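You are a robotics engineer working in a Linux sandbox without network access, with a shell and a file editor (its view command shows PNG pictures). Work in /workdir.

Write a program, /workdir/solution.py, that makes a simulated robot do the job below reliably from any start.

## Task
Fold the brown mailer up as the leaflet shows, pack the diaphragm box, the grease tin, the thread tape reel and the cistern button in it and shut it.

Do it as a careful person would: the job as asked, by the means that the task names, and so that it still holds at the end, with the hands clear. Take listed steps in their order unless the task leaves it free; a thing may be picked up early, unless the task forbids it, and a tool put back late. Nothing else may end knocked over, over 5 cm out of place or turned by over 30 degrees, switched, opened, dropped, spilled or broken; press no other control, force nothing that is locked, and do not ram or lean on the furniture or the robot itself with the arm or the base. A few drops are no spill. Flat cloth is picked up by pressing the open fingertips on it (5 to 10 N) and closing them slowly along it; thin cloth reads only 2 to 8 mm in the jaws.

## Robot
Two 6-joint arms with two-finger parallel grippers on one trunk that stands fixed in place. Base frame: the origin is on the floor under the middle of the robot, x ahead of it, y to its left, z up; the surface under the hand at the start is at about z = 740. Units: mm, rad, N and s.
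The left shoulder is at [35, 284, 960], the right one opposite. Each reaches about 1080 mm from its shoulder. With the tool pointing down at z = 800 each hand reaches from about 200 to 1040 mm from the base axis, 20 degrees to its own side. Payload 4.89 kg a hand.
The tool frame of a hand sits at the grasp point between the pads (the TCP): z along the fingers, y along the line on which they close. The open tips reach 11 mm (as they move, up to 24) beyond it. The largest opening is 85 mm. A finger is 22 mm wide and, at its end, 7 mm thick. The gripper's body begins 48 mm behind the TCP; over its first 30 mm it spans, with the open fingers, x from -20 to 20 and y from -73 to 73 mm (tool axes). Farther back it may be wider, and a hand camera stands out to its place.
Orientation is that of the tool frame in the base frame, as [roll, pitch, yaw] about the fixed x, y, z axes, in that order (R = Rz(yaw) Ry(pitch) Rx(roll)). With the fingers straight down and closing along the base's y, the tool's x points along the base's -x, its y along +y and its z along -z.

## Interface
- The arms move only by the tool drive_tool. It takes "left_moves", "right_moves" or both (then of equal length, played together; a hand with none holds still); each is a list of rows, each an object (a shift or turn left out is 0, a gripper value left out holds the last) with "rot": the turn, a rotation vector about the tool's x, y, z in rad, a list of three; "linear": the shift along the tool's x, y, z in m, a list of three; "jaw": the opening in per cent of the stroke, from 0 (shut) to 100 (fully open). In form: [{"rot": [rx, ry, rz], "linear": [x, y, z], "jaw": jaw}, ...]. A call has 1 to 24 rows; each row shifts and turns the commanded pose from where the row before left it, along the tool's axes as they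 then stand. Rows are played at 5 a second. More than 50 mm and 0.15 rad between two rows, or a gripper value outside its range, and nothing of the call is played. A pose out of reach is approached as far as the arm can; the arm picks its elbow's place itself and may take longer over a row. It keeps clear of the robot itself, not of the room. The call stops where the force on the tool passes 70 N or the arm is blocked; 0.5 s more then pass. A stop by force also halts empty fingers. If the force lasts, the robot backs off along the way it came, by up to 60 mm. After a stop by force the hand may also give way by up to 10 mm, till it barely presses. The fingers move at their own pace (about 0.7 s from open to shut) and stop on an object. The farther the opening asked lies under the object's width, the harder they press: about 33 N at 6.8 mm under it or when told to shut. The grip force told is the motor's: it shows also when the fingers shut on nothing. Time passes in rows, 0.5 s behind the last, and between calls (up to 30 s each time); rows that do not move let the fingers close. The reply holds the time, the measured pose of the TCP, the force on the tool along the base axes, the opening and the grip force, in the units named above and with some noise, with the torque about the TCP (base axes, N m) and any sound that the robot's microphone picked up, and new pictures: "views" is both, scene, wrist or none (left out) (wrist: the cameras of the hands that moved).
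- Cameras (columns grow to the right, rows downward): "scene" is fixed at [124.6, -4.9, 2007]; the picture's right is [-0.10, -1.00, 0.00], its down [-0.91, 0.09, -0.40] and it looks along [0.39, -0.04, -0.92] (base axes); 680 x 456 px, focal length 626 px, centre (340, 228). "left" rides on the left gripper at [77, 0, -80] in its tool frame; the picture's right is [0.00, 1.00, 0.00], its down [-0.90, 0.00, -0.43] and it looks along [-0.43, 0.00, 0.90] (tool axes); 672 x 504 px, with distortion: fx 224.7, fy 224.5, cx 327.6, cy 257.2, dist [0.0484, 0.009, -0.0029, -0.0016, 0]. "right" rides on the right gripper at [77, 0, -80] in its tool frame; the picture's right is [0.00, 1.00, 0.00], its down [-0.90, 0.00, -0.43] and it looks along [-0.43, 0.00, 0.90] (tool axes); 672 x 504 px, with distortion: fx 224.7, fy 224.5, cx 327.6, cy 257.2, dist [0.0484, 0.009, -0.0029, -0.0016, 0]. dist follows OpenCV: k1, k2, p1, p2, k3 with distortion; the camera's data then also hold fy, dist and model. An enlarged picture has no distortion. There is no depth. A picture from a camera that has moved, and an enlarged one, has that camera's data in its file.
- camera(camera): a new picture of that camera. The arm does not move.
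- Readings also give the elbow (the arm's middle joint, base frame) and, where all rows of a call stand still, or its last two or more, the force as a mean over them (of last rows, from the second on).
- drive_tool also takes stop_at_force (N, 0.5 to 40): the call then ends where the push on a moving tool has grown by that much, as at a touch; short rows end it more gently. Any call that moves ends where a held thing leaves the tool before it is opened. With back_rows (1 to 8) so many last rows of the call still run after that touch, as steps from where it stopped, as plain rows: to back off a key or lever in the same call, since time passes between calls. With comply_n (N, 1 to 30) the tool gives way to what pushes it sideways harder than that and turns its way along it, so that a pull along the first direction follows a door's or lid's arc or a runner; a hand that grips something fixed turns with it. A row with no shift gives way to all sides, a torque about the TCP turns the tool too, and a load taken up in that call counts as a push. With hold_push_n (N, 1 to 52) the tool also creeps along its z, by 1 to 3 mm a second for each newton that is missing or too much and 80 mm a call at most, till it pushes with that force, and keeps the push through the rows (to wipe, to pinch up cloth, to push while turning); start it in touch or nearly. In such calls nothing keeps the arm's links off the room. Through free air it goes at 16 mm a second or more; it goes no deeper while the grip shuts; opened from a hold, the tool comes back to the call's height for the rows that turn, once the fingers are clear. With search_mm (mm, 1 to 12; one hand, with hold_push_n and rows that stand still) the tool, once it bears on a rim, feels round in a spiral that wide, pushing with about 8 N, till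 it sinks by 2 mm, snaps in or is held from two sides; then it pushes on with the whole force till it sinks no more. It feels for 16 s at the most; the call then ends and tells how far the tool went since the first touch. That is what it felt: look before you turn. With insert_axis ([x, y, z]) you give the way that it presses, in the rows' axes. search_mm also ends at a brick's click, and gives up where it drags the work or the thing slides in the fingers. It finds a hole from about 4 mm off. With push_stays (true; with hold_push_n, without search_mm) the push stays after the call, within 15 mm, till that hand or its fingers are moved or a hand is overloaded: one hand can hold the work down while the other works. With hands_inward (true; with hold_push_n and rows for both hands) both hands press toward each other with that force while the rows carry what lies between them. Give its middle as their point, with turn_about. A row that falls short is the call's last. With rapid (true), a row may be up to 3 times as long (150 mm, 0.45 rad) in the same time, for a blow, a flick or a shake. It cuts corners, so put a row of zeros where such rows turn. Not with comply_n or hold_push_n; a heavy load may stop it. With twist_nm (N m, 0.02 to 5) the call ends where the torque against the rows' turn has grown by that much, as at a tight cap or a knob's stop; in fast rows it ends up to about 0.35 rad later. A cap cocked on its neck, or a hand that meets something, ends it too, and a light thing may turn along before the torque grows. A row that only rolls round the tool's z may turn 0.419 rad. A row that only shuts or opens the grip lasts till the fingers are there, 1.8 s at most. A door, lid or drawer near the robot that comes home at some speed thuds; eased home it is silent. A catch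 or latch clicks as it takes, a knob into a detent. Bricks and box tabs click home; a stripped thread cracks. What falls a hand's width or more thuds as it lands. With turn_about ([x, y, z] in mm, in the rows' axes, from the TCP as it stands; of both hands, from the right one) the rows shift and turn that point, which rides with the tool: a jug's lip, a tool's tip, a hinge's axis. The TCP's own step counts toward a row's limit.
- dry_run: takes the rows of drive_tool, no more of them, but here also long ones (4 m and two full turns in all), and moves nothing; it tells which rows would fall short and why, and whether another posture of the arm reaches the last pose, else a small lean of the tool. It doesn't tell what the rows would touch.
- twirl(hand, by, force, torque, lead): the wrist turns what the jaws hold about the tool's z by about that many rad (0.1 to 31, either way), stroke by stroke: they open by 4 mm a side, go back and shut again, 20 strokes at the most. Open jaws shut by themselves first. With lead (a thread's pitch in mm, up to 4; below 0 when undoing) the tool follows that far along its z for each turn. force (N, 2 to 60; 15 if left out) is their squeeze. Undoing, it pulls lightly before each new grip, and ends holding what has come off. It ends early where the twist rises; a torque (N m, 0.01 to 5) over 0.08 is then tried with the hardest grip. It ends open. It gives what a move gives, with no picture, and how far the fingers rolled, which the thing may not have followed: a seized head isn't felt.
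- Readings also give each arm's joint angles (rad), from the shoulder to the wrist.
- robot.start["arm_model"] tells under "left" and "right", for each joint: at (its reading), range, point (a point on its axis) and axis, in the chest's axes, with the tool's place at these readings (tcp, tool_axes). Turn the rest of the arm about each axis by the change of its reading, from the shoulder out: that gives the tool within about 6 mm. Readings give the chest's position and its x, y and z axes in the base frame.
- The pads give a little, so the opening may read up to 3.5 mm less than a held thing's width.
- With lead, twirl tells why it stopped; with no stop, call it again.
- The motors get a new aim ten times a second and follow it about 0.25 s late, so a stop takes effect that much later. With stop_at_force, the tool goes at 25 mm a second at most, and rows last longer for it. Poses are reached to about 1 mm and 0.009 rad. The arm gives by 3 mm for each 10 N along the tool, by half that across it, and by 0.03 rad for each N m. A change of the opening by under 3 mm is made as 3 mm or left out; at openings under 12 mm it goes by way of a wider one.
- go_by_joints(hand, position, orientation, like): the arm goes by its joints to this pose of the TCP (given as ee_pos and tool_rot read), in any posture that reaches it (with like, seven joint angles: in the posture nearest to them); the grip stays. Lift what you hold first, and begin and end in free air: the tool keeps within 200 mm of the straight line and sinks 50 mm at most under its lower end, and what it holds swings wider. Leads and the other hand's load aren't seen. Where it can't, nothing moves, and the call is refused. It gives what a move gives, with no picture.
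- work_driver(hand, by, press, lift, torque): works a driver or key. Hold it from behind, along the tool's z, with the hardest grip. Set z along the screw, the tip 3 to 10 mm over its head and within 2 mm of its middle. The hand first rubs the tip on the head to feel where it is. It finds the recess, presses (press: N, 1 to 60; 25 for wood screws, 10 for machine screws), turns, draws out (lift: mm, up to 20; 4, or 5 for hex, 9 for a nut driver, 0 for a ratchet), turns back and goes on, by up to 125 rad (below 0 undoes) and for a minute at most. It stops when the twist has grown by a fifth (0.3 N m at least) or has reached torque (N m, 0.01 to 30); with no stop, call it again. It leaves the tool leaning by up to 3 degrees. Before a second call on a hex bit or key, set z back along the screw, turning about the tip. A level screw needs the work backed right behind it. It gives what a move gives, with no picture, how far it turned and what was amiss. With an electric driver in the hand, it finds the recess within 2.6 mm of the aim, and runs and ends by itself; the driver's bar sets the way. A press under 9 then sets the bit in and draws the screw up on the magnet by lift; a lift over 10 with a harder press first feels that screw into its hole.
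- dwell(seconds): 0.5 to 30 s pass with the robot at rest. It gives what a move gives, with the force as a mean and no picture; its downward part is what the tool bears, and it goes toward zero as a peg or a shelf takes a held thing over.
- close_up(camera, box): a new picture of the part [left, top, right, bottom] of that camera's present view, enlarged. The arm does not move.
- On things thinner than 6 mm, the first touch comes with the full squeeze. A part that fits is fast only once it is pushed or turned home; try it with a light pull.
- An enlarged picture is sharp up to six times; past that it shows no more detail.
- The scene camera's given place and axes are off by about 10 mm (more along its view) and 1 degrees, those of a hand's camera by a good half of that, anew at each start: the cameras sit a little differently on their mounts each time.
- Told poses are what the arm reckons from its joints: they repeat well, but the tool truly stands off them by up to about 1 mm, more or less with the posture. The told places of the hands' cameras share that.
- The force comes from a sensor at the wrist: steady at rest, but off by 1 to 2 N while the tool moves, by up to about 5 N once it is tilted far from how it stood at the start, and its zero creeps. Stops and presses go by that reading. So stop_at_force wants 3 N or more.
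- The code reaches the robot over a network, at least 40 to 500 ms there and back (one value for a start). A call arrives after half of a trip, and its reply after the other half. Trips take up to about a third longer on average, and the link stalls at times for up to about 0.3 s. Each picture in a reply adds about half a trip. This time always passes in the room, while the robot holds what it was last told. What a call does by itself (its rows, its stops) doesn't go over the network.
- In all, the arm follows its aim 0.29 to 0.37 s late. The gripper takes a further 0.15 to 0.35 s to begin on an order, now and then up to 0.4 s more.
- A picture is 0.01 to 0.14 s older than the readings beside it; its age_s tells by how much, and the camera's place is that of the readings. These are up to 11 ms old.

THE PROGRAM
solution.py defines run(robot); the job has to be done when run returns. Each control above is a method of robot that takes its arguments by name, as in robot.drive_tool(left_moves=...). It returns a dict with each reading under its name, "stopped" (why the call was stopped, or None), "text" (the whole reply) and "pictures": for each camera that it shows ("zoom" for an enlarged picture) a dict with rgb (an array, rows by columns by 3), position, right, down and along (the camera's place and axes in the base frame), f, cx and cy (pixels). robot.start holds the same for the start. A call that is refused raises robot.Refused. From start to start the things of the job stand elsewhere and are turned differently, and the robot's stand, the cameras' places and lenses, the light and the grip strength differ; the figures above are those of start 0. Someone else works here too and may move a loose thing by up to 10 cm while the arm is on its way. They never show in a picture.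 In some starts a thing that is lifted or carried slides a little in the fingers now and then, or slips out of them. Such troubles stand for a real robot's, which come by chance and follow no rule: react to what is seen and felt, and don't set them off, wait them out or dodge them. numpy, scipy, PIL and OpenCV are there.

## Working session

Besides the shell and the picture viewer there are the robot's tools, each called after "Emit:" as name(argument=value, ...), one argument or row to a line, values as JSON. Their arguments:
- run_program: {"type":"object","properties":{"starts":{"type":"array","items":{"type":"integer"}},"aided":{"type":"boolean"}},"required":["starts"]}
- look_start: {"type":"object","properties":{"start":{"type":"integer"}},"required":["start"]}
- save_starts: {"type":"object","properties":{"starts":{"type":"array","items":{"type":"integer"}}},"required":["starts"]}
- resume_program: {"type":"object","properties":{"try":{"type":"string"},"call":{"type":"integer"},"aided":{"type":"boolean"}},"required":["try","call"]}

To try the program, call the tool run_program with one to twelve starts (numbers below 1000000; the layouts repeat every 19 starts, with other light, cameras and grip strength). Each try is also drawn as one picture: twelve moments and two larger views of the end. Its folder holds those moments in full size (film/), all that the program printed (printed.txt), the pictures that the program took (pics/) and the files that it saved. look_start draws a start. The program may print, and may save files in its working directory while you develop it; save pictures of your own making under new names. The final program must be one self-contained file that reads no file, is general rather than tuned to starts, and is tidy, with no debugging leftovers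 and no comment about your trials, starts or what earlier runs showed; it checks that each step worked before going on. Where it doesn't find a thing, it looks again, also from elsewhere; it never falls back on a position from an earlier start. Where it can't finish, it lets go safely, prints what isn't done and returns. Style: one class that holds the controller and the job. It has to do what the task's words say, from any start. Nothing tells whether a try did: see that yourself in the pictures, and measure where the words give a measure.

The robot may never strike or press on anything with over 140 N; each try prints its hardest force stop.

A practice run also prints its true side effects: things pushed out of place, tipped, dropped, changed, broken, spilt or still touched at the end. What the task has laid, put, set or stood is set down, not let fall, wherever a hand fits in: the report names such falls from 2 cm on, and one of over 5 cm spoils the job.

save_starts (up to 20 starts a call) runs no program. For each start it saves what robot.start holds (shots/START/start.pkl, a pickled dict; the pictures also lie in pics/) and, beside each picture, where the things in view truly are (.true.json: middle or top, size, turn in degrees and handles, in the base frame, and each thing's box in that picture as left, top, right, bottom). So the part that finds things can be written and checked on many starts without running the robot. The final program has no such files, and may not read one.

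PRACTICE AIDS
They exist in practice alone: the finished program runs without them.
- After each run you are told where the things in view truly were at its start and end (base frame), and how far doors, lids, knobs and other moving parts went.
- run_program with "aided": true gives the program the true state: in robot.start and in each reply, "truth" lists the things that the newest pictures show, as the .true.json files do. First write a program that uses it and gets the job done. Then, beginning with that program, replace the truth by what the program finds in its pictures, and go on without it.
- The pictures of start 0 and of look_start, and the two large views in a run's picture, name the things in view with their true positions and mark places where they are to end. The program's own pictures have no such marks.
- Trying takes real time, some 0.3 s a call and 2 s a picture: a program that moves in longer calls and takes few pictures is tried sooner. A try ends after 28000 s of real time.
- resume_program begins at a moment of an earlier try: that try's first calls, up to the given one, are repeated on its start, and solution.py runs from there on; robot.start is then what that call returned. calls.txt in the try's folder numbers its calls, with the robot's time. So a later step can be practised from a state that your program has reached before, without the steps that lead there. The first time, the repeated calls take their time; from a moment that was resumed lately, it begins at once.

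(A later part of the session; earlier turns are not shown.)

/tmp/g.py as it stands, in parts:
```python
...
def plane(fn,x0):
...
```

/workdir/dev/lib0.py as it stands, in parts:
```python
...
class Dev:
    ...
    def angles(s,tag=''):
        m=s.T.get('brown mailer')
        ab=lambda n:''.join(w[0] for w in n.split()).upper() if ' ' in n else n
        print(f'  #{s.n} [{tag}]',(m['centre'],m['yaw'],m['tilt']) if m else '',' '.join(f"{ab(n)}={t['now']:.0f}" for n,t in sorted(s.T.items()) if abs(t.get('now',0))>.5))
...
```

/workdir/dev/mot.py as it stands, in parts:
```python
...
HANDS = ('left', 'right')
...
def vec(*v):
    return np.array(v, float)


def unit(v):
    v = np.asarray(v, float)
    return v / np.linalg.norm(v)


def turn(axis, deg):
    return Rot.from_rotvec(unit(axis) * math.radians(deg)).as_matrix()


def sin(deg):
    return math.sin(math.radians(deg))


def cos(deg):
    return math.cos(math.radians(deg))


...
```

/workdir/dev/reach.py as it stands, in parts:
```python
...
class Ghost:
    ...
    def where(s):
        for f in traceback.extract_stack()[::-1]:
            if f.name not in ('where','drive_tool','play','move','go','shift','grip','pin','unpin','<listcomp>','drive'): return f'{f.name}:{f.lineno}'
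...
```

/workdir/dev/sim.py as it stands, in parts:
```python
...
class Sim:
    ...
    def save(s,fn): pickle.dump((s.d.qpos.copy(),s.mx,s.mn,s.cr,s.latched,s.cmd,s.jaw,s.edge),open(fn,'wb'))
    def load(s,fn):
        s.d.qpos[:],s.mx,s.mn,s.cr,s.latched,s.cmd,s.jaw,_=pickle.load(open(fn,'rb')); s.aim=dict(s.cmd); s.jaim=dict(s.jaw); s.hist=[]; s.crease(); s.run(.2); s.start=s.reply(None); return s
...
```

```bash
cd /workdir; cat > dev/vis.py <<'EOF'
from mot import *
import cv2

MIDDLE = vec(0, 75, 0)
CARD = 3.
EAR = [(89.8, 59.6), (138, 59.6), (141.8, 63.5), (141.8, 86), (117, 100.5), (89.8, 102.5)]
WING = [(81.9, 106.5), (88, 107.8), (94, 111.2), (100.8, 117.8), (107.5, 127), (114, 138.5), (120.5, 152), (120.5, 193), (81.9, 207)]
FLAP = [(77, 214), (77, 233.5), (75.5, 242), (71.2, 248.5), (64, 253.8), (55.8, 255.4)]


def oblong(x0, x1, y0, y1):
    return [(x0, y0), (x1, y0), (x1, y1), (x0, y1)]


def blank_panels():
    """Panels of the flat blank: (panel it hangs on, point on the crease, folding axis, outline)."""
    panels = {'base': (None, 0 * X, X, oblong(-93.3, 93.3, -56.5, 56.5)),
              'front': ('base', -56.5 * Y, -X, oblong(-89.8, 89.8, -104.4, -56.5)),
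              'back': ('base', 56.5 * Y, X, oblong(-89.8, 89.8, 56.5, 104.4)),
              'lid': ('back', 104.4 * Y, X, oblong(-81.9, 81.9, 104.4, 214)),
              'flap': ('lid', 214 * Y, X, FLAP + [(-x, y) for x, y in FLAP[::-1]])}
    for hand, side in zip(HANDS, (-1, 1)):
        for name, parent, crease, outline in (
                ('front ear', 'front', 89.8, [(x, -y) for x, y in EAR]), ('back ear', 'back', 89.8, EAR), ('wing', 'lid', 81.9, WING),
                ('wall', 'base', 93.3, oblong(93.3, 141.3, -58, 58)), ('top', hand + ' wall', 141.3, oblong(141.3, 148.1, -53.7, 53.7)),
                ('lining', hand + ' top', 148.1, [(148.1, -53.5), (193, -51), (193, 51), (148.1, 53.5)])):
            panels[f'{hand} {name}'] = parent, side * crease * X, -side * Y, [(side * x, y) for x, y in outline]
    return {name: (parent, crease + CARD / 2 * Z, axis, np.c_[outline, np.zeros(len(outline))])
            for name, (parent, crease, axis, outline) in panels.items()}


PANELS = blank_panels()


def sample(image, points):
    flat = points.reshape(-1, 1, 2).astype(np.float32)
    parts = [cv2.remap(image, part, None, cv2.INTER_LINEAR, borderValue=0) for part in np.split(flat, range(30000, len(flat), 30000))]
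    return np.concatenate(parts).reshape(points.shape[:-1] + image.shape[2:])


class Sight(Motion):
    def prepare(self, hand, picture, width=0.):
        """A hand camera's picture with its brownness and the part of it that the fingers leave free."""
        view = dict(picture, hand=hand, axes=np.array([picture[k] for k in ('right', 'down', 'along')], float))
        rgb = cv2.GaussianBlur(picture['rgb'].astype(np.float32), (0, 0), .7)
        free = np.zeros(rgb.shape[:2], np.float32)
        free[3:-3, 3:-3] = 1
        wedge = [(-40, 250), (-60, 325), (-330, 504), (330, 504), (60, 325), (40, 250)] if width < 5 else [(-340, 360), (-130, 260), (130, 260), (350, 360), (350, 504), (-340, 504)]
        cv2.fillPoly(free, [np.int32(wedge) + (int(picture['cx']), 0)], 0)
        ratio = rgb[..., 0] / (rgb[..., 2] + 1)
        grey = np.median(ratio[(free > 0) & (rgb[..., 1] > 40) & (abs(ratio - 1) < .25)])
        view.update(rgb=rgb, free=free, brown=rgb[..., 0] - grey * rgb[..., 2])
        return view

    def project(self, view, points, mount=None):
        mount = self.mounts[view['hand']] if mount is None else mount
        local = (points - view['position']) @ view['axes'].T - mount[:3]
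        local = local @ Rot.from_rotvec(np.radians(mount[3:])).as_matrix()
        depth = np.maximum(local[..., 2], .2 * np.hypot(local[..., 0], local[..., 1]) + 1)
        x, y = local[..., 0] / depth, local[..., 1] / depth
        k1, k2, p1, p2, k3 = view['dist']
        r2 = x * x + y * y
        gain = 1 + r2 * (k1 + r2 * (k2 + r2 * k3))
        return np.stack([view['cx'] + view['f'] * (x * gain + 2 * p1 * x * y + p2 * (r2 + 2 * x * x)),
                         view['cy'] + view['fy'] * (y * gain + p1 * (r2 + 2 * y * y) + 2 * p2 * x * y)], -1)

    @staticmethod
    def frames(shape):
        """Place and axes of each panel for the mailer's pose and fold angles."""
        frames = {}
        for name, (parent, crease, axis, _) in PANELS.items():
            if parent is None:
                frames[name] = vec(shape['x'], shape['y'], 740), turn(Z, shape['yaw'])
            else:
                (p, R), fold = frames[parent], turn(axis, shape[name])
                frames[name] = p + R @ (crease - fold @ crease), R @ fold
        return frames

    def rim(self):
        """Points along all panel edges: panel, place, direction along the edge, way out of the panel."""
        rows = []
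        for index, (_, _, _, outline) in enumerate(PANELS.values()):
            for a, b in zip(outline, np.roll(outline, -1, 0)):
                length, along = np.linalg.norm(b - a), unit(b - a)
                out = np.cross(along, Z) * np.sign(np.cross(along, Z) @ (a - outline.mean(0)))
                count = round((length - 3) / 6)
                rows += [(index, *(a + along * (length / 2 + 6 * (k - (count - 1) / 2))), *along, *out) for k in range(count)]
        rows = np.array(rows)
        return rows[:, 0].astype(int), rows[:, 1:4], rows[:, 4:7], rows[:, 7:]

    def placed(self, shape, panel, points):
        p, R = map(np.array, zip(*self.frames(shape).values()))
        return p[panel] + np.einsum('nij,nj->ni', R[panel], points)

    def silhouette(self, view, shape):
        mask = np.zeros(view['free'].shape, np.uint8)
        for (p, R), (_, _, _, outline) in zip(self.frames(shape).values(), PANELS.values()):
            corners = np.vstack([outline, outline + CARD * Z])
            cv2.fillConvexPoly(mask, cv2.convexHull(np.int32(16 * np.clip(self.project(view, p + corners @ R.T), -2000, 2000))), 1, shift=4)
        return mask

    def match_rim(self, view, shape, reach):
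        """Finds the card's border in the picture beside each point of the expected silhouette."""
        panel, point, along, out = self.rim()
        low, high, ahead, beyond = (self.project(view, self.placed(shape, panel, p)) for p in (point, point + CARD * Z, point + along, point + out + CARD / 2 * Z))
        normal = (ahead - low)[:, ::-1] * (1, -1)
        normal /= np.linalg.norm(normal, axis=1, keepdims=True) + 1e-9
        normal *= np.where(np.sum(normal * (beyond - (low + high) / 2), 1) < 0, -1, 1)[:, None]
        upper = np.sum(normal * (high - low), 1) > 0
        pixel = np.where(upper[:, None], high, low)
        mask = self.silhouette(view, shape).astype(np.float32)
        keep = sum(sample(mask, pixel + k * normal) for k in (3, 6)) == 0
        steps = np.arange(-reach - 3, reach + 3.1, .5)
        line = pixel[:, None] + steps[:, None] * normal[:, None]
        keep &= sample(view['free'], line).min(1) > .99
        brown, red = sample(view['brown'], line), sample(view['rgb'], line)[..., 0]
        card = brown / (red + 15)
        drop = (brown[:, 4:-8] - brown[:, 8:-4]) * (card[:, :-12] > .2) * (card[:, 12:] < .14)
        best = drop.argmax(1)
        rows = np.arange(len(best))[:, None]
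        slope = np.maximum(0, -np.diff(brown, axis=1)[rows, best[:, None] + np.arange(1, 11)]) ** 2
        offset = steps[best + 1] + .25 + .5 * (slope @ np.arange(10)) / (slope.sum(1) + 1e-9)
        found = drop.max(1) > 5
        return {'panel': panel[keep], 'point': (point + CARD * Z * upper[:, None])[keep], 'normal': normal[keep], 'found': found[keep],
                'pixel': (pixel + offset[:, None] * normal)[keep], 'offset': offset[keep]}

    def fit(self, views, shape, spread, reaches=(14, 10, 6, 4, 3, 3), calibrate=False):
        """Fits the quantities named in spread, and on demand the cameras' mounts, to the silhouettes."""
        names = list(spread)
        prior = np.r_[[shape[n] for n in names], np.zeros(12 * calibrate)]
        scale = np.r_[list(spread.values()), ([5] * 3 + [.6] * 3) * 2 * calibrate]
        state = np.r_[prior[:len(names)], np.ravel([self.mounts[h] for h in HANDS] * calibrate)]

        def unpack(state):
            return {**shape, **dict(zip(names, state))}, dict(zip(HANDS, state[len(names):].reshape(2, 6))) if calibrate else self.mounts

        def misses(state):
            now, mounts = unpack(state)
            return np.concatenate([np.sum((self.project(v, self.placed(now, m['panel'], m['point']), mounts[v['hand']]) - m['pixel']) * m['normal'], 1)
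                                   for v, m in zip(views, matches)])

        for reach in reaches:
            now, self.mounts = unpack(state)
            matches = [self.match_rim(view, now, reach) for view in views]
            found = np.concatenate([m['found'] for m in matches])
            miss = misses(state)
            slopes = np.array([misses(state + .01 * step) - miss for step in np.eye(len(state))]).T * 100
            change = np.zeros(len(state))
            for width in (reach / 2, reach / 3, reach / 4, reach / 4):
                weight = found / (1 + ((miss + slopes @ change) / width) ** 2) ** 2 / 4
                change = np.linalg.solve(slopes.T * weight @ slopes + np.diag(scale ** -2.), (prior - state) / scale ** 2 - slopes.T @ (weight * miss))
            state = state + change
        shape, self.mounts = unpack(state)
        self.matches = matches
        return shape, np.mean(found & (abs(miss) < 2)) if len(miss) > 40 else 0.

    def ground(self, views, key, height, xs, ys):
        """Each view's image laid out on a level plane, and where the view sees that plane."""
        grid = np.stack(np.broadcast_arrays(xs[:, None], ys, 740. + height), -1)
        pixels = [self.project(view, grid) for view in views]
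        return np.array([sample(key(v), p) for v, p in zip(views, pixels)]), np.array([sample(v['free'], p) > .99 for v, p in zip(views, pixels)])

    def search_blank(self, views):
        """Rough pose of the flat blank anywhere on the table."""
        xs, ys = np.arange(150., 1250, 4), np.arange(-600., 600, 4)
        card, seen = self.ground(views, lambda v: np.float32(v['brown'] > .2 * (v['rgb'][..., 0] + 15)), CARD, xs, ys)
        votes = np.float32(((2 * card - 1) * seen).sum(0) / np.maximum(1, seen.sum(0)))
        best = -np.inf,
        for yaw in range(-180, 180, 4):
            inside = np.zeros((131, 131), np.uint8)
            for _, _, _, outline in PANELS.values():
                cv2.fillPoly(inside, [np.int32(((outline - MIDDLE) @ turn(Z, yaw).T)[:, 1::-1] * 4 + 65 * 16)], 1, shift=4)
            template = np.float32(2. * inside - cv2.dilate(inside, np.ones((11, 11), np.uint8)))
            _, score, _, (column, row) = cv2.minMaxLoc(cv2.filter2D(votes, -1, template, borderType=cv2.BORDER_CONSTANT))
            best = max(best, (score / abs(template).sum(), yaw, xs[row], ys[column]))
        score, yaw, x, y = best
        x, y, _ = vec(x, y, 0) - turn(Z, yaw) @ MIDDLE
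        return {**dict.fromkeys(PANELS, 0.), 'x': x, 'y': y, 'yaw': float(yaw)}, score
EOF
cat > dev/data.py <<'EOF'
import sys,glob,json,cv2,numpy as np,pickle
sys.path.insert(0,'/workdir/dev')
def pic(fn):
    d=json.load(open(fn+'.json')); d={k:(np.array(v) if isinstance(v,list) else v) for k,v in d.items()}; d['rgb']=cv2.imread(fn+'.png')[...,::-1].copy(); return d
def truth(s):
    T={}
    for c in('left','right','scene'): T.update({t['name']:t for t in json.load(open(f'/workdir/shots/{s%19}/pics/000_{c}.true.json'))['things']})
    return T
def views(j,run,nums=None):
    V=[]
    for f in sorted(glob.glob(f'/workdir/runs/{run}/pics/*.png')):
        n,h=f.split('/')[-1][:-4].split('_')
        if h in('left','right') and (nums is None or int(n) in nums): V.append(j.prepare(h,pic(f[:-4]),85 if int(n)==0 else 0)); V[-1]['n']=int(n)
    return V
def bare(C):
    j=C.__new__(C); j.mounts={h:np.zeros(6) for h in('left','right')}; return j
def overlay(j,V,M,fn='/tmp/a.png',cols=2,zoom=1.4):
    ims=[]
    for v,m in zip(V,M):
        a=cv2.resize(np.uint8(v['rgb'][...,::-1]*(.8+.4*v['free'][...,None])*1.1).copy(),None,fx=zoom,fy=zoom,interpolation=cv2.INTER_CUBIC)
        for p,n,o,f in zip(m['pixel'],m['normal'],m['offset'],m['found']):
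            q=(p-o*n+.5)*zoom-.5; cv2.circle(a,tuple(np.int32(q*16)),20,(0,0,255) if not f else (0,255,0) if abs(o)<1.2 else (255,0,255),-1,16,4)
        ims.append(a)
    while len(ims)%cols: ims.append(ims[0]*0)
    cv2.imwrite(fn,np.vstack([np.hstack(ims[i:i+cols]) for i in range(0,len(ims),cols)]))
EOF
cat > dev/v1.py <<'EOF'
from data import *; from vis import *; import time
np.set_printoptions(precision=2,suppress=True,linewidth=200)
R=[]
for s in (0,1,3,8,10,15):
    j=bare(Sight); t0=time.time(); V=views(j,f'037_start{s}'); t=truth(s)['brown mailer']
    sh,sc=j.search_blank(V[:6]); t1=time.time()
    d=lambda sh:vec(sh['x']-t['centre'][0],sh['y']-t['centre'][1],(sh['yaw']-t['yaw']+180)%360-180)
    print(s,len(V),'coarse',d(sh),round(sc,2),end=' ')
    sh,q=j.fit(V,sh,dict(x=50,y=50,yaw=20),calibrate=True)
    o=np.concatenate([m['offset'][m['found']] for m in j.matches])
    print('fit',d(sh),round(q,2),'res',o.mean().round(2),o.std().round(2),j.mounts['left'],j.mounts['right'],round(t1-t0,1),round(time.time()-t1,1))
    R.append((V,j.matches,sh,j))
    if s==0: overlay(j,V[6:],j.matches[6:])
pickle.dump([(V,M,sh,j.mounts) for V,M,sh,j in R],open('/tmp/ba.pkl','wb'))
EOF
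cd dev; python3 v1.py
```

```text
0 10 coarse [-5.77  1.14  0.  ] 0.9 fit [ 0.35 -0.28  0.02] 0.95 res 0.15 0.73 [ 3.82  7.58 -8.2  -0.14  0.56 -0.62] [ 0.68  0.29  3.98 -0.4  -0.44  0.01] 0.8 1.2
1 10 coarse [-3.77  3.14  2.  ] 0.88 fit [-0.26 -0.23  0.26] 0.94 res 0.1 0.8 [-2.19  0.75 -5.34 -0.13 -0.16  0.1 ] [ 4.13 -0.12  2.96  0.   -0.6   0.05] 0.7 1.2
3 10 coarse [-4.59 -7.36  0.  ] 0.9 fit [0.95 0.25 0.25] 0.97 res 0.03 0.58 [-1.73  2.87 14.25 -0.13  0.12  0.06] [ 3.07 -1.82 -3.21 -0.03  0.46  0.69] 0.7 1.2
8 10 coarse [ 0.77 -8.14 -1.  ] 0.92 fit [-0.36 -0.37  0.04] 0.96 res 0.06 0.64 [ 3.38  1.54 -1.03  0.22  0.16  0.53] [ 4.3  -0.05  5.22  0.03  0.51  0.09] 0.7 1.1
10 10 coarse [ 6.33  7.82 -3.  ] 0.84 fit [-0.    0.28 -0.28] 0.95 res 0.11 0.72 [ 1.36 -1.49 -3.83  0.28 -0.4  -0.05] [-2.26 -2.15 11.92  0.71 -0.43 -0.31] 0.6 1.0
15 10 coarse [-1.9   1.05 -1.  ] 0.86 fit [-0.11  0.13  0.49] 0.95 res 0.05 0.67 [ 2.68  4.44 -4.48 -0.48  0.45 -0.43] [-3.32 -1.65  0.3   0.48  0.12 -0.23] 0.6 1.0
```

View /tmp/a.png

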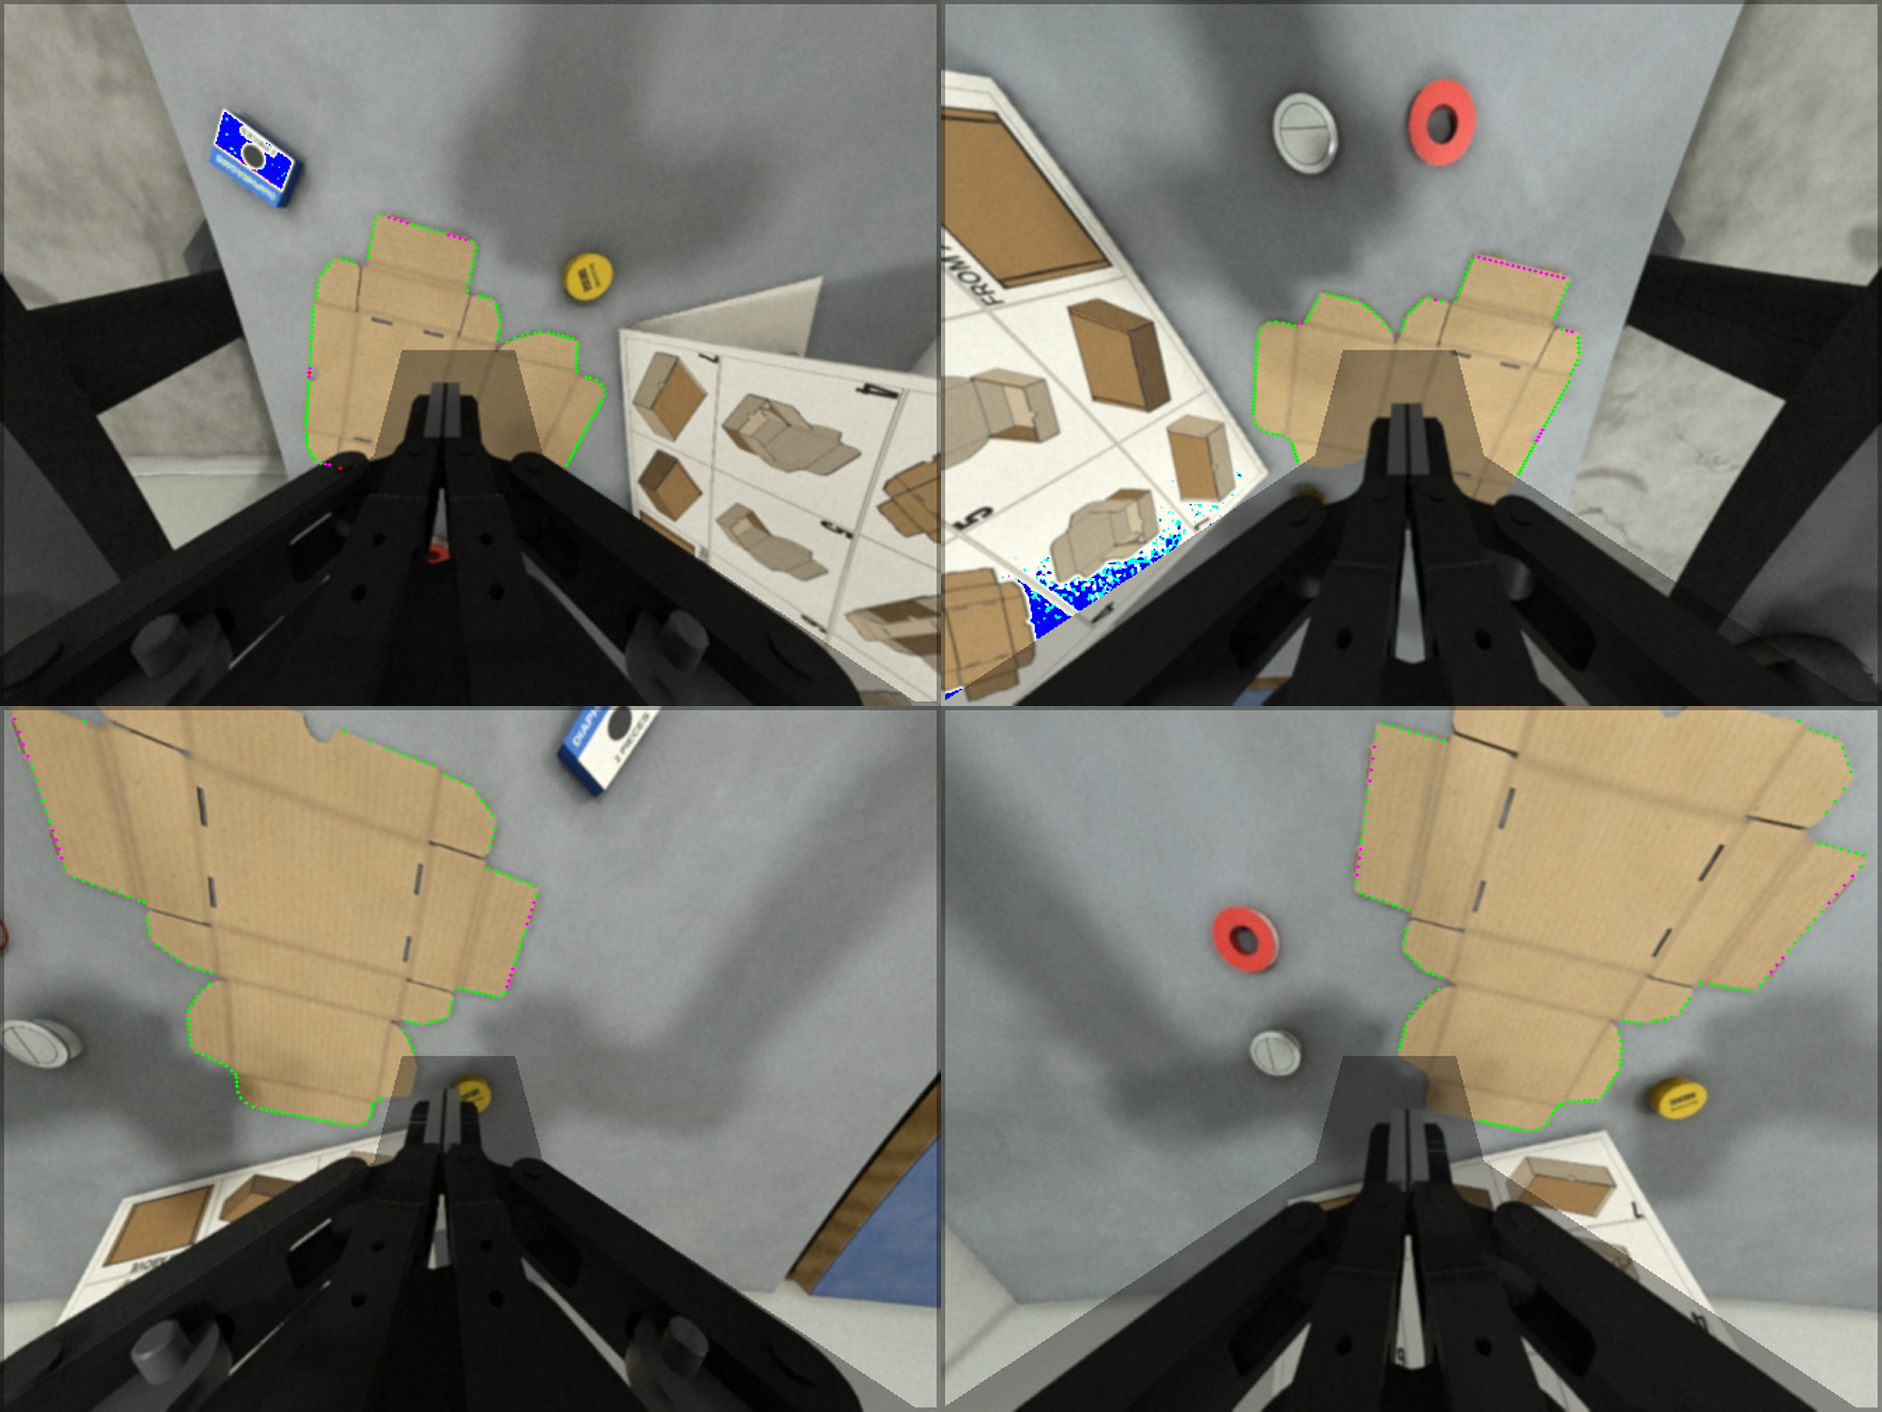

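```bash
cd /workdir/dev; cat > v2.py <<'EOF'
from data import *; from vis import *
R=pickle.load(open('/tmp/ba.pkl','rb')); acc=0;n=0
xs=np.arange(-210,210,.3); ys=np.arange(270,-120,-.3)
for V,M,sh,mounts in R:
    j=bare(Sight); j.mounts=mounts
    G=np.stack(np.broadcast_arrays(xs,ys[:,None],2.5),-1)@turn(Z,sh['yaw']).T+(sh['x'],sh['y'],740)
    for v in V[4:]:
        p=j.project(v,G); w=(sample(v['free'],p)>.99)*np.linalg.norm(G-v['position'],axis=2)**-6.
        b=sample(v['brown'],p); m=np.median(b[(w>0)&(b>25)]); acc=acc+w*np.clip(b/m,0,1); n=n+w
A=acc/(n+1e-30); np.save('/tmp/A.npy',A)
im=cv2.cvtColor(np.uint8(A*200),cv2.COLOR_GRAY2BGR)
for _,_,_,o in PANELS.values(): cv2.polylines(im,[np.int32(np.c_[(o[:,0]+210)/.3,(270-o[:,1])/.3]*16)],True,(0,0,255),1,16,4)
cv2.imwrite('/tmp/a.png',im[:,560:])
S=cv2.GaussianBlur(np.float32((A+A[:,::-1])/2),(0,0),1)
c=max(cv2.findContours(np.uint8(S>.47),cv2.RETR_EXTERNAL,cv2.CHAIN_APPROX_NONE)[0],key=len)
c=cv2.approxPolyDP(c,1.6,True)[:,0]; P=np.c_[c[:,0]*.3-210+.15,270-c[:,1]*.3]
print([(round(x,1),round(y,1)) for x,y in P.tolist() if x>=-1])
EOF
python3 v2.py
```

```text
[(-0.8, -93.9), (2.6, -94.2), (6.2, -96.0), (8.6, -98.4), (10.7, -102.6), (13.7, -104.4), (86.2, -104.4), (94.7, -102.0), (116.2, -100.5), (120.7, -98.7), (135.7, -90.3), (141.5, -86.1), (142.0, -84.6), (142.0, -65.4), (139.0, -59.1), (143.2, -54.3), (146.5, -53.4), (188.0, -51.3), (192.2, -50.4), (193.7, -48.0), (194.0, -42.0), (195.7, -38.7), (195.7, -21.0), (194.0, -17.4), (193.7, 14.1), (194.2, 18.0), (195.7, 21.0), (195.7, 38.1), (194.0, 42.0), (193.0, 49.2), (191.5, 50.4), (188.8, 51.0), (145.7, 53.4), (143.2, 54.3), (139.3, 58.8), (142.0, 65.1), (142.0, 84.3), (140.2, 87.3), (118.7, 99.6), (113.2, 100.8), (94.0, 102.0), (91.3, 102.9), (87.2, 106.2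), (87.7, 107.7), (97.0, 114.0), (103.3, 120.9), (113.8, 137.7), (120.2, 151.2), (121.0, 156.0), (121.0, 189.9), (120.5, 192.6), (116.5, 195.3), (88.0, 205.2), (83.5, 207.9), (82.3, 212.7), (78.7, 215.1), (77.5, 216.9), (77.5, 234.0), (75.7, 241.8), (72.2, 247.5), (69.5, 250.2), (61.6, 254.4), (54.1, 255.6)]
```

View /tmp/a.png

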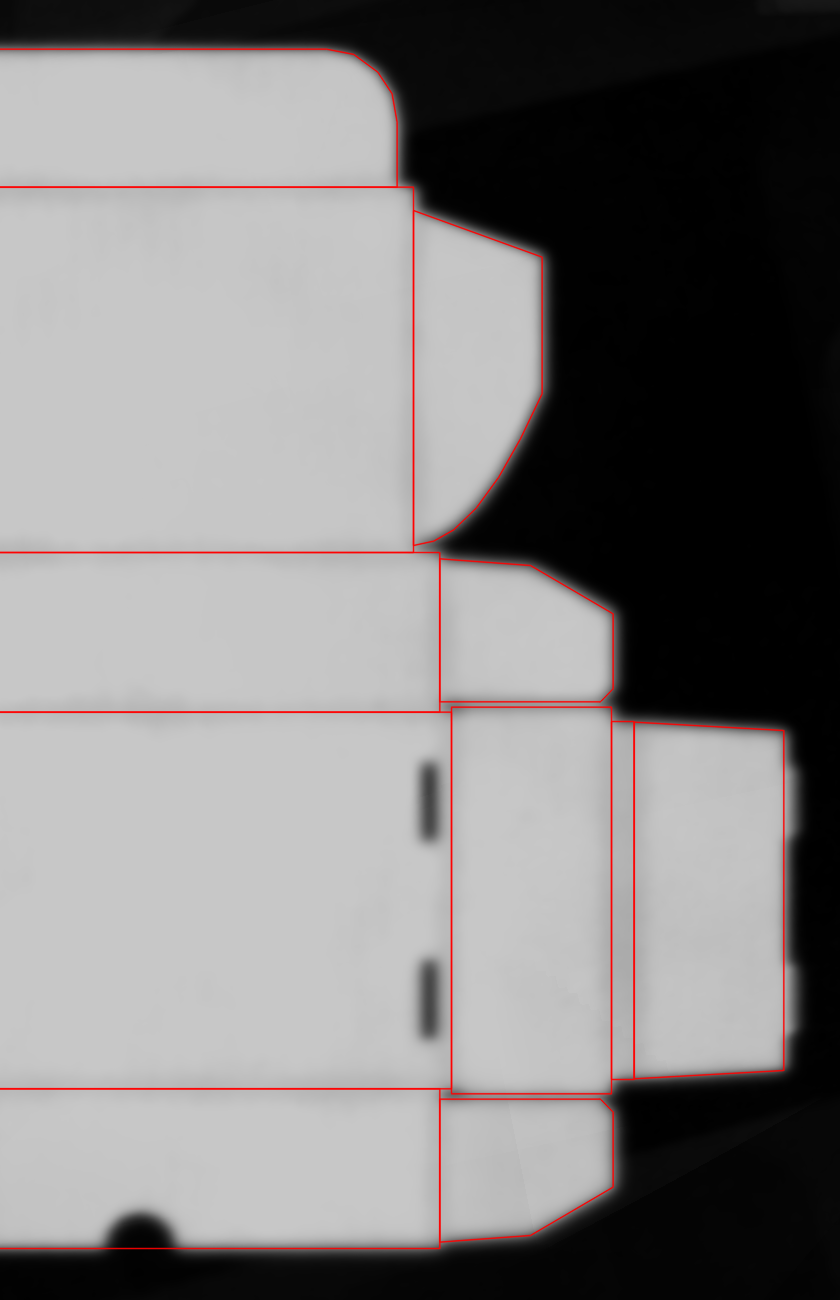

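```bash
cd /workdir/dev; python3 - <<'EOF'
s=open('vis.py').read()
s=s.replace("""FLAP = [""","""LINING = [(148.1, 53.5), (193.5, 51), (195.8, 39), (195.8, 20), (193.7, 17)]
FLAP = [""")
s=s.replace("[(148.1, -53.5), (193, -51), (193, 51), (148.1, 53.5)]","LINING + [(x, -y) for x, y in LINING[::-1]]")
s=s.replace("wedge = [(-40, 250), (-60, 325), (-330, 504), (330, 504), (60, 325), (40, 250)]","wedge = [(-40, 255), (-70, 312), (-370, 504), (370, 504), (70, 312), (40, 255)]")
open('vis.py','w').write(s)
EOF
python3 v1.py | cut -c1-150; cat > v3.py <<'EOF'
from data import *; from vis import *
R=pickle.load(open('/tmp/ba.pkl','rb')); ims=[]
for s,(V,M,sh,mounts) in zip((0,1,3,8,10,15),R):
    j=bare(Sight); j.mounts=mounts
    for ys in (np.arange(-300.,0,3),np.arange(0.,300,3)):
        xs=np.arange(250.,750,.5)
        I,seen=j.ground(V,lambda v:np.log(v['rgb']+10),0,xs,ys)
        D=(I[:,6:]-I[:,:-6]).reshape(len(V),-1,10,10,3).mean(3); ok=(seen[:,6:]&seen[:,:-6]).reshape(len(V),-1,10,10).all(3)
        G=np.tanh(np.linalg.norm(D,axis=3)/.3)*ok
        sc=G.sum((0,2))/(ok.sum((0,2))+5); k=sc.argmax(); oth=np.where(abs(xs[3:-3]-xs[3+k])>6,sc,0)
        per=[round(float(xs[3+k-8+G[i,k-8:k+9].sum(1).argmax()]-xs[3+k]),1) if ok[i,k].sum()>2 else None for i in range(len(V))]
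        print(s,xs[3+k],sc[k].round(2),'second',xs[3+oth.argmax()],oth.max().round(2),per)
    T=truth(s); row=[]
    for n in ('cistern button','diaphragm box','thread tape reel','grease tin'):
        c=T[n]['centre']; I,seen=j.ground(V,lambda v:v['rgb'],19,c[0]+np.arange(50,-50,-1.),c[1]+np.arange(50,-50,-1.))
        w=seen*1.; o=np.argsort([np.linalg.norm(v['position']-c)+1e3*(1-x.mean()) for v,x in zip(V,seen)])
        row+=[(I*w[...,None]).sum(0)/(w.sum(0)[...,None]+1e-6)]+[I[i] for i in o[:3]]
    ims.append(np.hstack(row))
cv2.imwrite('/tmp/a.png',np.vstack(ims)[...,::-1])
EOF
python3 v3.py
```

```text
0 10 coarse [-5.77  1.14  0.  ] 0.92 fit [ 0.48 -0.6   0.05] 0.99 res -0.01 0.47 [ 4.71  8.17 -8.09 -0.08  0.45 -0.66] [-0.33  0.5   4.12 -0.4  -0.36 
1 10 coarse [-3.77  3.14  2.  ] 0.89 fit [-0.28 -0.21  0.26] 0.95 res -0.09 0.64 [-1.71  1.25 -5.3  -0.06 -0.22  0.09] [ 3.73 -0.19  2.73 -0.02 -0.57 
3 10 coarse [-4.59 -7.36  0.  ] 0.9 fit [1.03 0.2  0.29] 0.99 res -0.1 0.4 [-2.21  2.82 13.72 -0.16  0.18  0.11] [ 3.23 -1.78 -3.66 -0.05  0.42  0.65]
8 10 coarse [ 0.77 -8.14 -1.  ] 0.92 fit [-0.38 -0.26  0.03] 0.96 res -0.06 0.48 [ 3.52  1.4  -1.07  0.2   0.15  0.53] [ 4.11 -0.44  5.11 -0.01  0.54 
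10 10 coarse [ 6.33  7.82 -3.  ] 0.85 fit [ 0.03  0.36 -0.28] 0.97 res -0.0 0.53 [ 1.52 -1.43 -3.86  0.28 -0.42 -0.05] [-2.39 -2.43 11.87  0.68 -0.41 
15 10 coarse [-1.9   1.05 -1.  ] 0.86 fit [-0.05  0.24  0.52] 0.96 res -0.09 0.56 [ 3.02  4.55 -4.52 -0.45  0.43 -0.46] [-3.4  -1.93 -0.01  0.42  0.12
0 371.0 0.79 second 364.5 0.28 [0.0, None, -0.5, 0.0, None, None, 0.0, 0.0, None, None]
0 371.0 0.81 second 364.5 0.37 [0.0, None, -0.5, -0.5, None, None, 0.0, -1.0, None, None]
1 570.0 0.51 second 550.0 0.28 [-1.0, 0.0, -2.5, None, 0.0, 0.0, 0.0, 0.0, 0.5, 0.0]
1 570.0 0.59 second 551.5 0.38 [-0.5, None, None, -1.5, 0.5, 0.0, 0.5, None, None, None]
3 470.5 0.63 second 458.5 0.45 [None, 0.5, 0.0, -3.0, None, None, None, 1.0, None, None]
3 470.5 0.71 second 458.5 0.44 [0.5, 0.0, -1.5, -1.5, None, None, 1.0, 1.5, None, None]
8 516.5 0.24 second 690.5 0.23 [1.0, 1.5, -1.0, 4.0, 0.0, 4.0, 4.0, -0.5, None, None]
8 570.0 0.66 second 550.0 0.34 [-1.0, 0.0, None, -1.5, 0.5, 0.5, 0.5, None, 0.5, 0.5]
10 520.0 0.65 second 252.0 0.29 [None, 0.0, -1.5, -1.0, 0.5, 0.5, None, -0.5, None, 1.0]
10 520.0 0.48 second 503.0 0.28 [0.0, 0.0, -2.0, -1.5, 0.5, 0.5, -1.0, 0.0, 0.5, 0.5]
15 471.0 0.63 second 459.0 0.4 [None, 0.5, -0.5, -2.0, None, None, None, 0.0, None, 0.5]
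15 470.5 0.3 second 429.5 0.29 [0.5, 0.5, -1.5, -1.5, None, None, -1.0, 0.5, 0.0, 0.5][ WARN:0@2.178] global loadsave.cpp:1063 imwrite_ Unsupported depth image for selected encoder is fallbacked to CV_8U.
```

View /tmp/a.png

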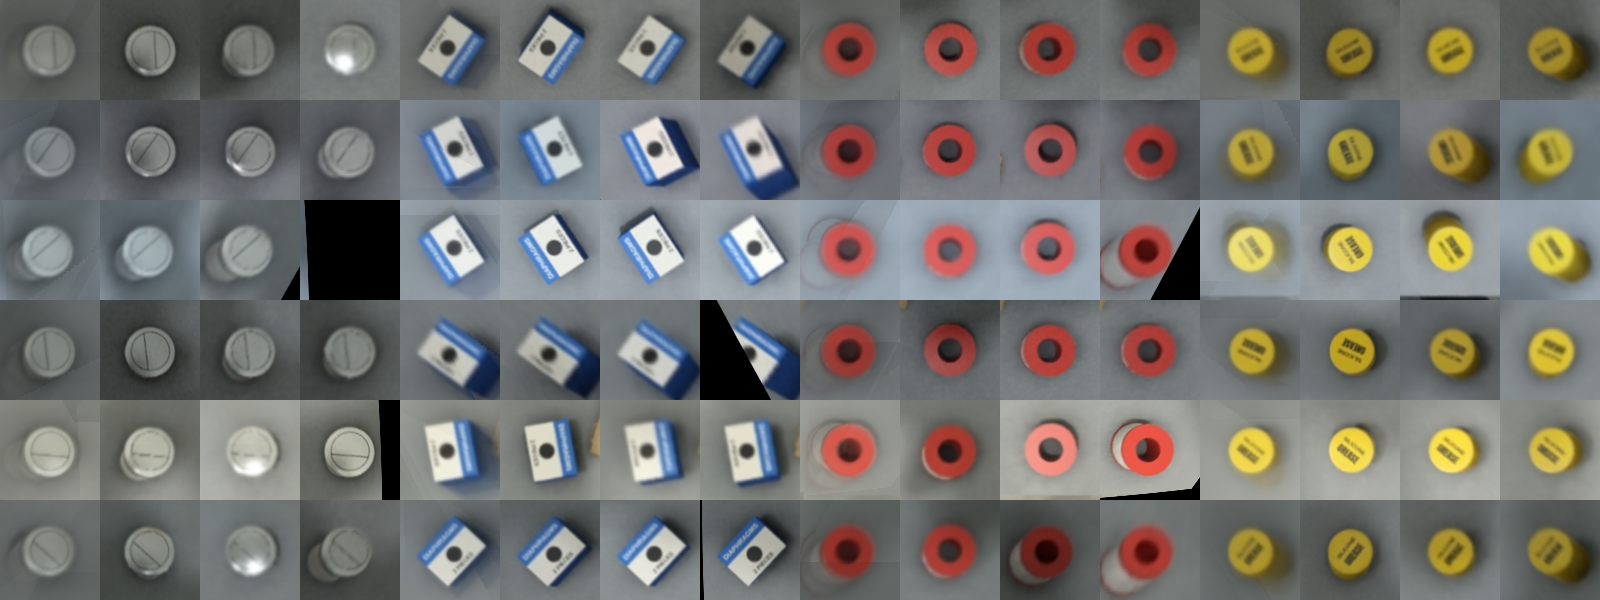

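```bash
cd /workdir/dev; python3 - <<'EOF'
s=open('vis.py').read()
a=s.index("    def prepare("); b=s.index("    def project(")
s=s[:a]+'''    def prepare(self, hand, picture, width):
        """A hand camera's picture, white-balanced, with the part of it that the fingers leave free."""
        free = np.zeros(picture['rgb'].shape[:2], np.float32)
        free[3:-3, 3:-3] = 1
        if width < 5:
            finger = [(0, 255), (40, 255), (70, 312), (370, 504), (0, 504)]
        else:
            finger = [(0, 350), (width * .85, 350), (width * .8, 262), (150, 262), (170, 315), (370, 400), (370, 504), (0, 504)]
        for side in (-1, 1):
            cv2.fillPoly(free, [np.int32(np.multiply(finger, (side, 1)) + (picture['cx'], 0))], 0)
        rgb = cv2.GaussianBlur(picture['rgb'].astype(np.float32), (0, 0), .7)
        tints = (rgb + 1) / (rgb[..., 1:2] + 1)
        grey = (free > 0) & (rgb[..., 1] > 40) & (abs(tints[..., 0] / tints[..., 2] - 1) < .25)
        if grey.any():
            rgb /= np.median(tints[grey], 0)
        return dict(picture, hand=hand, rgb=rgb, free=free, brown=rgb[..., 0] - rgb[..., 2],
                    axes=np.array([picture[k] for k in ('right', 'down', 'along')], float))

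'''+s[b:]
s=s.replace("CARD = 3.\n","""CARD = 3.
BOX, TIN, REEL, BUTTON = 'diaphragm box', 'grease tin', 'thread tape reel', 'cistern button'
WIDTH = {BOX: 44, TIN: 45, REEL: 52, BUTTON: 50}
HEIGHT = {BOX: 19, TIN: 19, REEL: 17, BUTTON: 19}
BOX_LENGTH = 56
""")
s+='''
    def search_edge(self, views):
        """The x of the table's front edge: its wooden face from in front, a step in colour from behind."""
        xs, ys = np.arange(270., 760, .5), np.arange(-360., 360, 4)
        images, seen = self.ground(views, lambda v: np.log(v['rgb'] + 10), 0, xs, ys)
        step = (images[:, :-8] - images[:, 8:]).reshape(len(views), -1, 18, 10, 3).mean(3)
        seen = (seen[:, :-8] & seen[:, 8:]).reshape(len(views), -1, 18, 10).all(3)
        xs = xs[4:-4]
        ahead = np.array([v['position'][0] < xs - 30 for v in views])[..., None]
        votes = np.tanh(np.where(ahead, step[..., 0] - step[..., 2], np.linalg.norm(step, axis=3)) / .3) * seen
        score = (votes.sum(0) / (seen.sum(0) + .5)).mean(1)
        return xs[score.argmax()], score.max()

    @staticmethod
    def tint(name, rgb):
        """How much each pixel has of the thing's colour; for the button, of any colour."""
        r, g, b = np.moveaxis(rgb, -1, 0)
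        amount = {REEL: r - g - abs(g - b), TIN: 2 * g - b - r, BOX: b - r}.get(name, 2 * (rgb.max(-1) - rgb.min(-1)))
        return np.clip(amount / (rgb.max(-1) + 15) * 7 - 1.4, 0, 1)

    def search_item(self, name, views, centre, span, floor=0.):
        """Best place and turn for the outline of a thing's top within span of centre, and how well it matches."""
        cell = 2. if max(span) > 80 else .7
        xs, ys = (c + np.arange(-s - 45, s + 45, cell) for c, s in zip(centre, span))
        images, seen = self.ground(views, lambda v: v['rgb'], floor + HEIGHT[name], xs, ys)
        field, colour, total = 0, 0, 1e-9
        for view, image, visible in zip(views, images, seen):
            far = np.hypot(np.hypot(xs[:, None] - view['position'][0], ys - view['position'][1]), view['position'][2] - 760)
            weight = cv2.erode(np.uint8(visible), np.ones((5, 5))) * (300 / far) ** 4
            level = cv2.GaussianBlur(np.log(image + 10), (0, 0), .8)
            slope = (cv2.Sobel(level, -1, 0, 1) + 1j * cv2.Sobel(level, -1, 1, 0)) / (8 * cell)
            field = field + weight * (slope ** 2).sum(2) / ((abs(slope) ** 2).sum(2) + (.035 / cell ** .5) ** 2)
            colour, total = colour + weight * self.tint(name, image), total + weight
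        field, colour = field / (total + .02), colour / (total + .02)
        half = int(44 / cell)
        u, v = np.mgrid[-half:half + 1, -half:half + 1] * cell

        def response(image, template):
            return cv2.filter2D(np.float32(image), -1, np.float32(template), borderType=cv2.BORDER_CONSTANT)

        best = -np.inf,
        for yaw in np.arange(0, 180, 3 * cell) if name == BOX else [0.]:
            if name == BOX:
                a, b = abs(u * cos(yaw) + v * sin(yaw)) - BOX_LENGTH / 2, abs(v * cos(yaw) - u * sin(yaw)) - WIDTH[name] / 2
                outside, normal = np.maximum(a, b), math.radians(yaw) + np.pi / 2 * (b > a)
            else:
                outside, normal = np.hypot(u, v) - WIDTH[name] / 2, np.arctan2(v, u)
            line = np.exp(-(outside / max(1., .6 * cell)) ** 2)
            line /= line.sum()
            score = response(field.real, line * np.cos(2 * normal)) + response(field.imag, line * np.sin(2 * normal))
            share = response(colour, (outside < -1) / np.sum(outside < -1))
            score *= {BUTTON: np.clip(1.3 - 3 * share, 0, 1), BOX: np.clip(share * 8, 0, 1)}.get(name, np.clip(share * 2, 0, 1))
            _, peak, _, (column, row) = cv2.minMaxLoc(score[half:-half, half:-half])
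            best = max(best, (peak, xs[half + row], ys[half + column], yaw))
        return vec(*best[1:3], 740), best[3], best[0]
'''
open('vis.py','w').write(s)
EOF
cat > v3.py <<'EOF'
from data import *; from vis import *; import time
np.set_printoptions(precision=1,suppress=True,linewidth=200)
R=pickle.load(open('/tmp/ba.pkl','rb')); ims=[]
for s,(V,M,sh,mounts) in zip((0,1,3,8,10,15),R):
    j=bare(Sight); j.mounts=mounts; T=truth(s)
    e,q=j.search_edge(V); print(s,'edge',e,round(q,2),np.array(j.search_edge(V[:6])),end=' | ')
    for n in WIDTH:
        t0=time.time(); c=T[n]['centre']; p,yaw,q=j.search_item(n,V,(e+300,0),(290,600))
        p2,yaw2,q2=j.search_item(n,V,p,(8,8))
        _,_,q3=j.search_item(n,V,(e+300,-330*np.sign(c[1])),(290,270))
        print(n[:4],(p2-c)[:2],f'{q:.2f} {q2:.2f} ({q3:.2f})',round((yaw2-T[n]['yaw']+90)%180-90) if n==BOX else '',end=' | ')
    print(round(time.time()-t0,1))
EOF
python3 v1.py >/dev/null; python3 v3.py
```

```text
0 edge 371.0 0.67 [371.    0.6] | diap [-0.1 -0.5] 0.81 0.86 (-0.00) 0 | grea [-0.1  0.5] 0.92 0.90 (0.00)  | thre [ 1.5 -0.1] 0.90 0.89 (-0.00)  | cist [0.2 1.2] 0.91 0.88 (0.31)  | 1.2
1 edge 569.5 0.49 [569.5   0.5] | diap [-0.3 -0.8] 0.75 0.79 (-0.00) 0 | grea [-1.3 -0.5] 0.91 0.90 (0.00)  | thre [-0.6  0.5] 0.91 0.89 (0.00)  | cist [-1.3  0.5] 0.92 0.91 (0.33)  | 1.1
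3 edge 470.5 0.61 [470.    0.6] | diap [ 0.4 -0.5] 0.78 0.85 (0.00) 0 | grea [ 1.4 -0.1] 0.92 0.91 (0.00)  | thre [1.7 1.2] 0.88 0.82 (0.00)  | cist [-1.6  2.2] 0.75 0.72 (0.37)  | 1.2
8 edge 569.5 0.44 [569.5   0.4] | diap [-2.  -1.5] 0.63 0.67 (-0.00) 1 | grea [-0.6 -1.5] 0.93 0.92 (-0.00)  | thre [0.  0.5] 0.90 0.87 (0.00)  | cist [-1.6  0.2] 0.89 0.87 (0.37)  | 1.1
10 edge 520.0 0.54 [520.    0.5] | diap [-0.2 -0.2] 0.80 0.84 (-0.00) 0 | grea [-0.5 -0.8] 0.91 0.90 (-0.00)  | thre [0.2 0.2] 0.91 0.88 (0.00)  | cist [-1.1  0.9] 0.86 0.83 (0.29)  | 1.1
15 edge 470.5 0.48 [470.5   0.4] | diap [-1.  -0.8] 0.80 0.85 (-0.00) 0 | grea [-1.3  0.5] 0.91 0.90 (0.00)  | thre [1.  0.9] 0.88 0.84 (-0.00)  | cist [-0.6  1.5] 0.83 0.80 (0.34)  | 1.1
```

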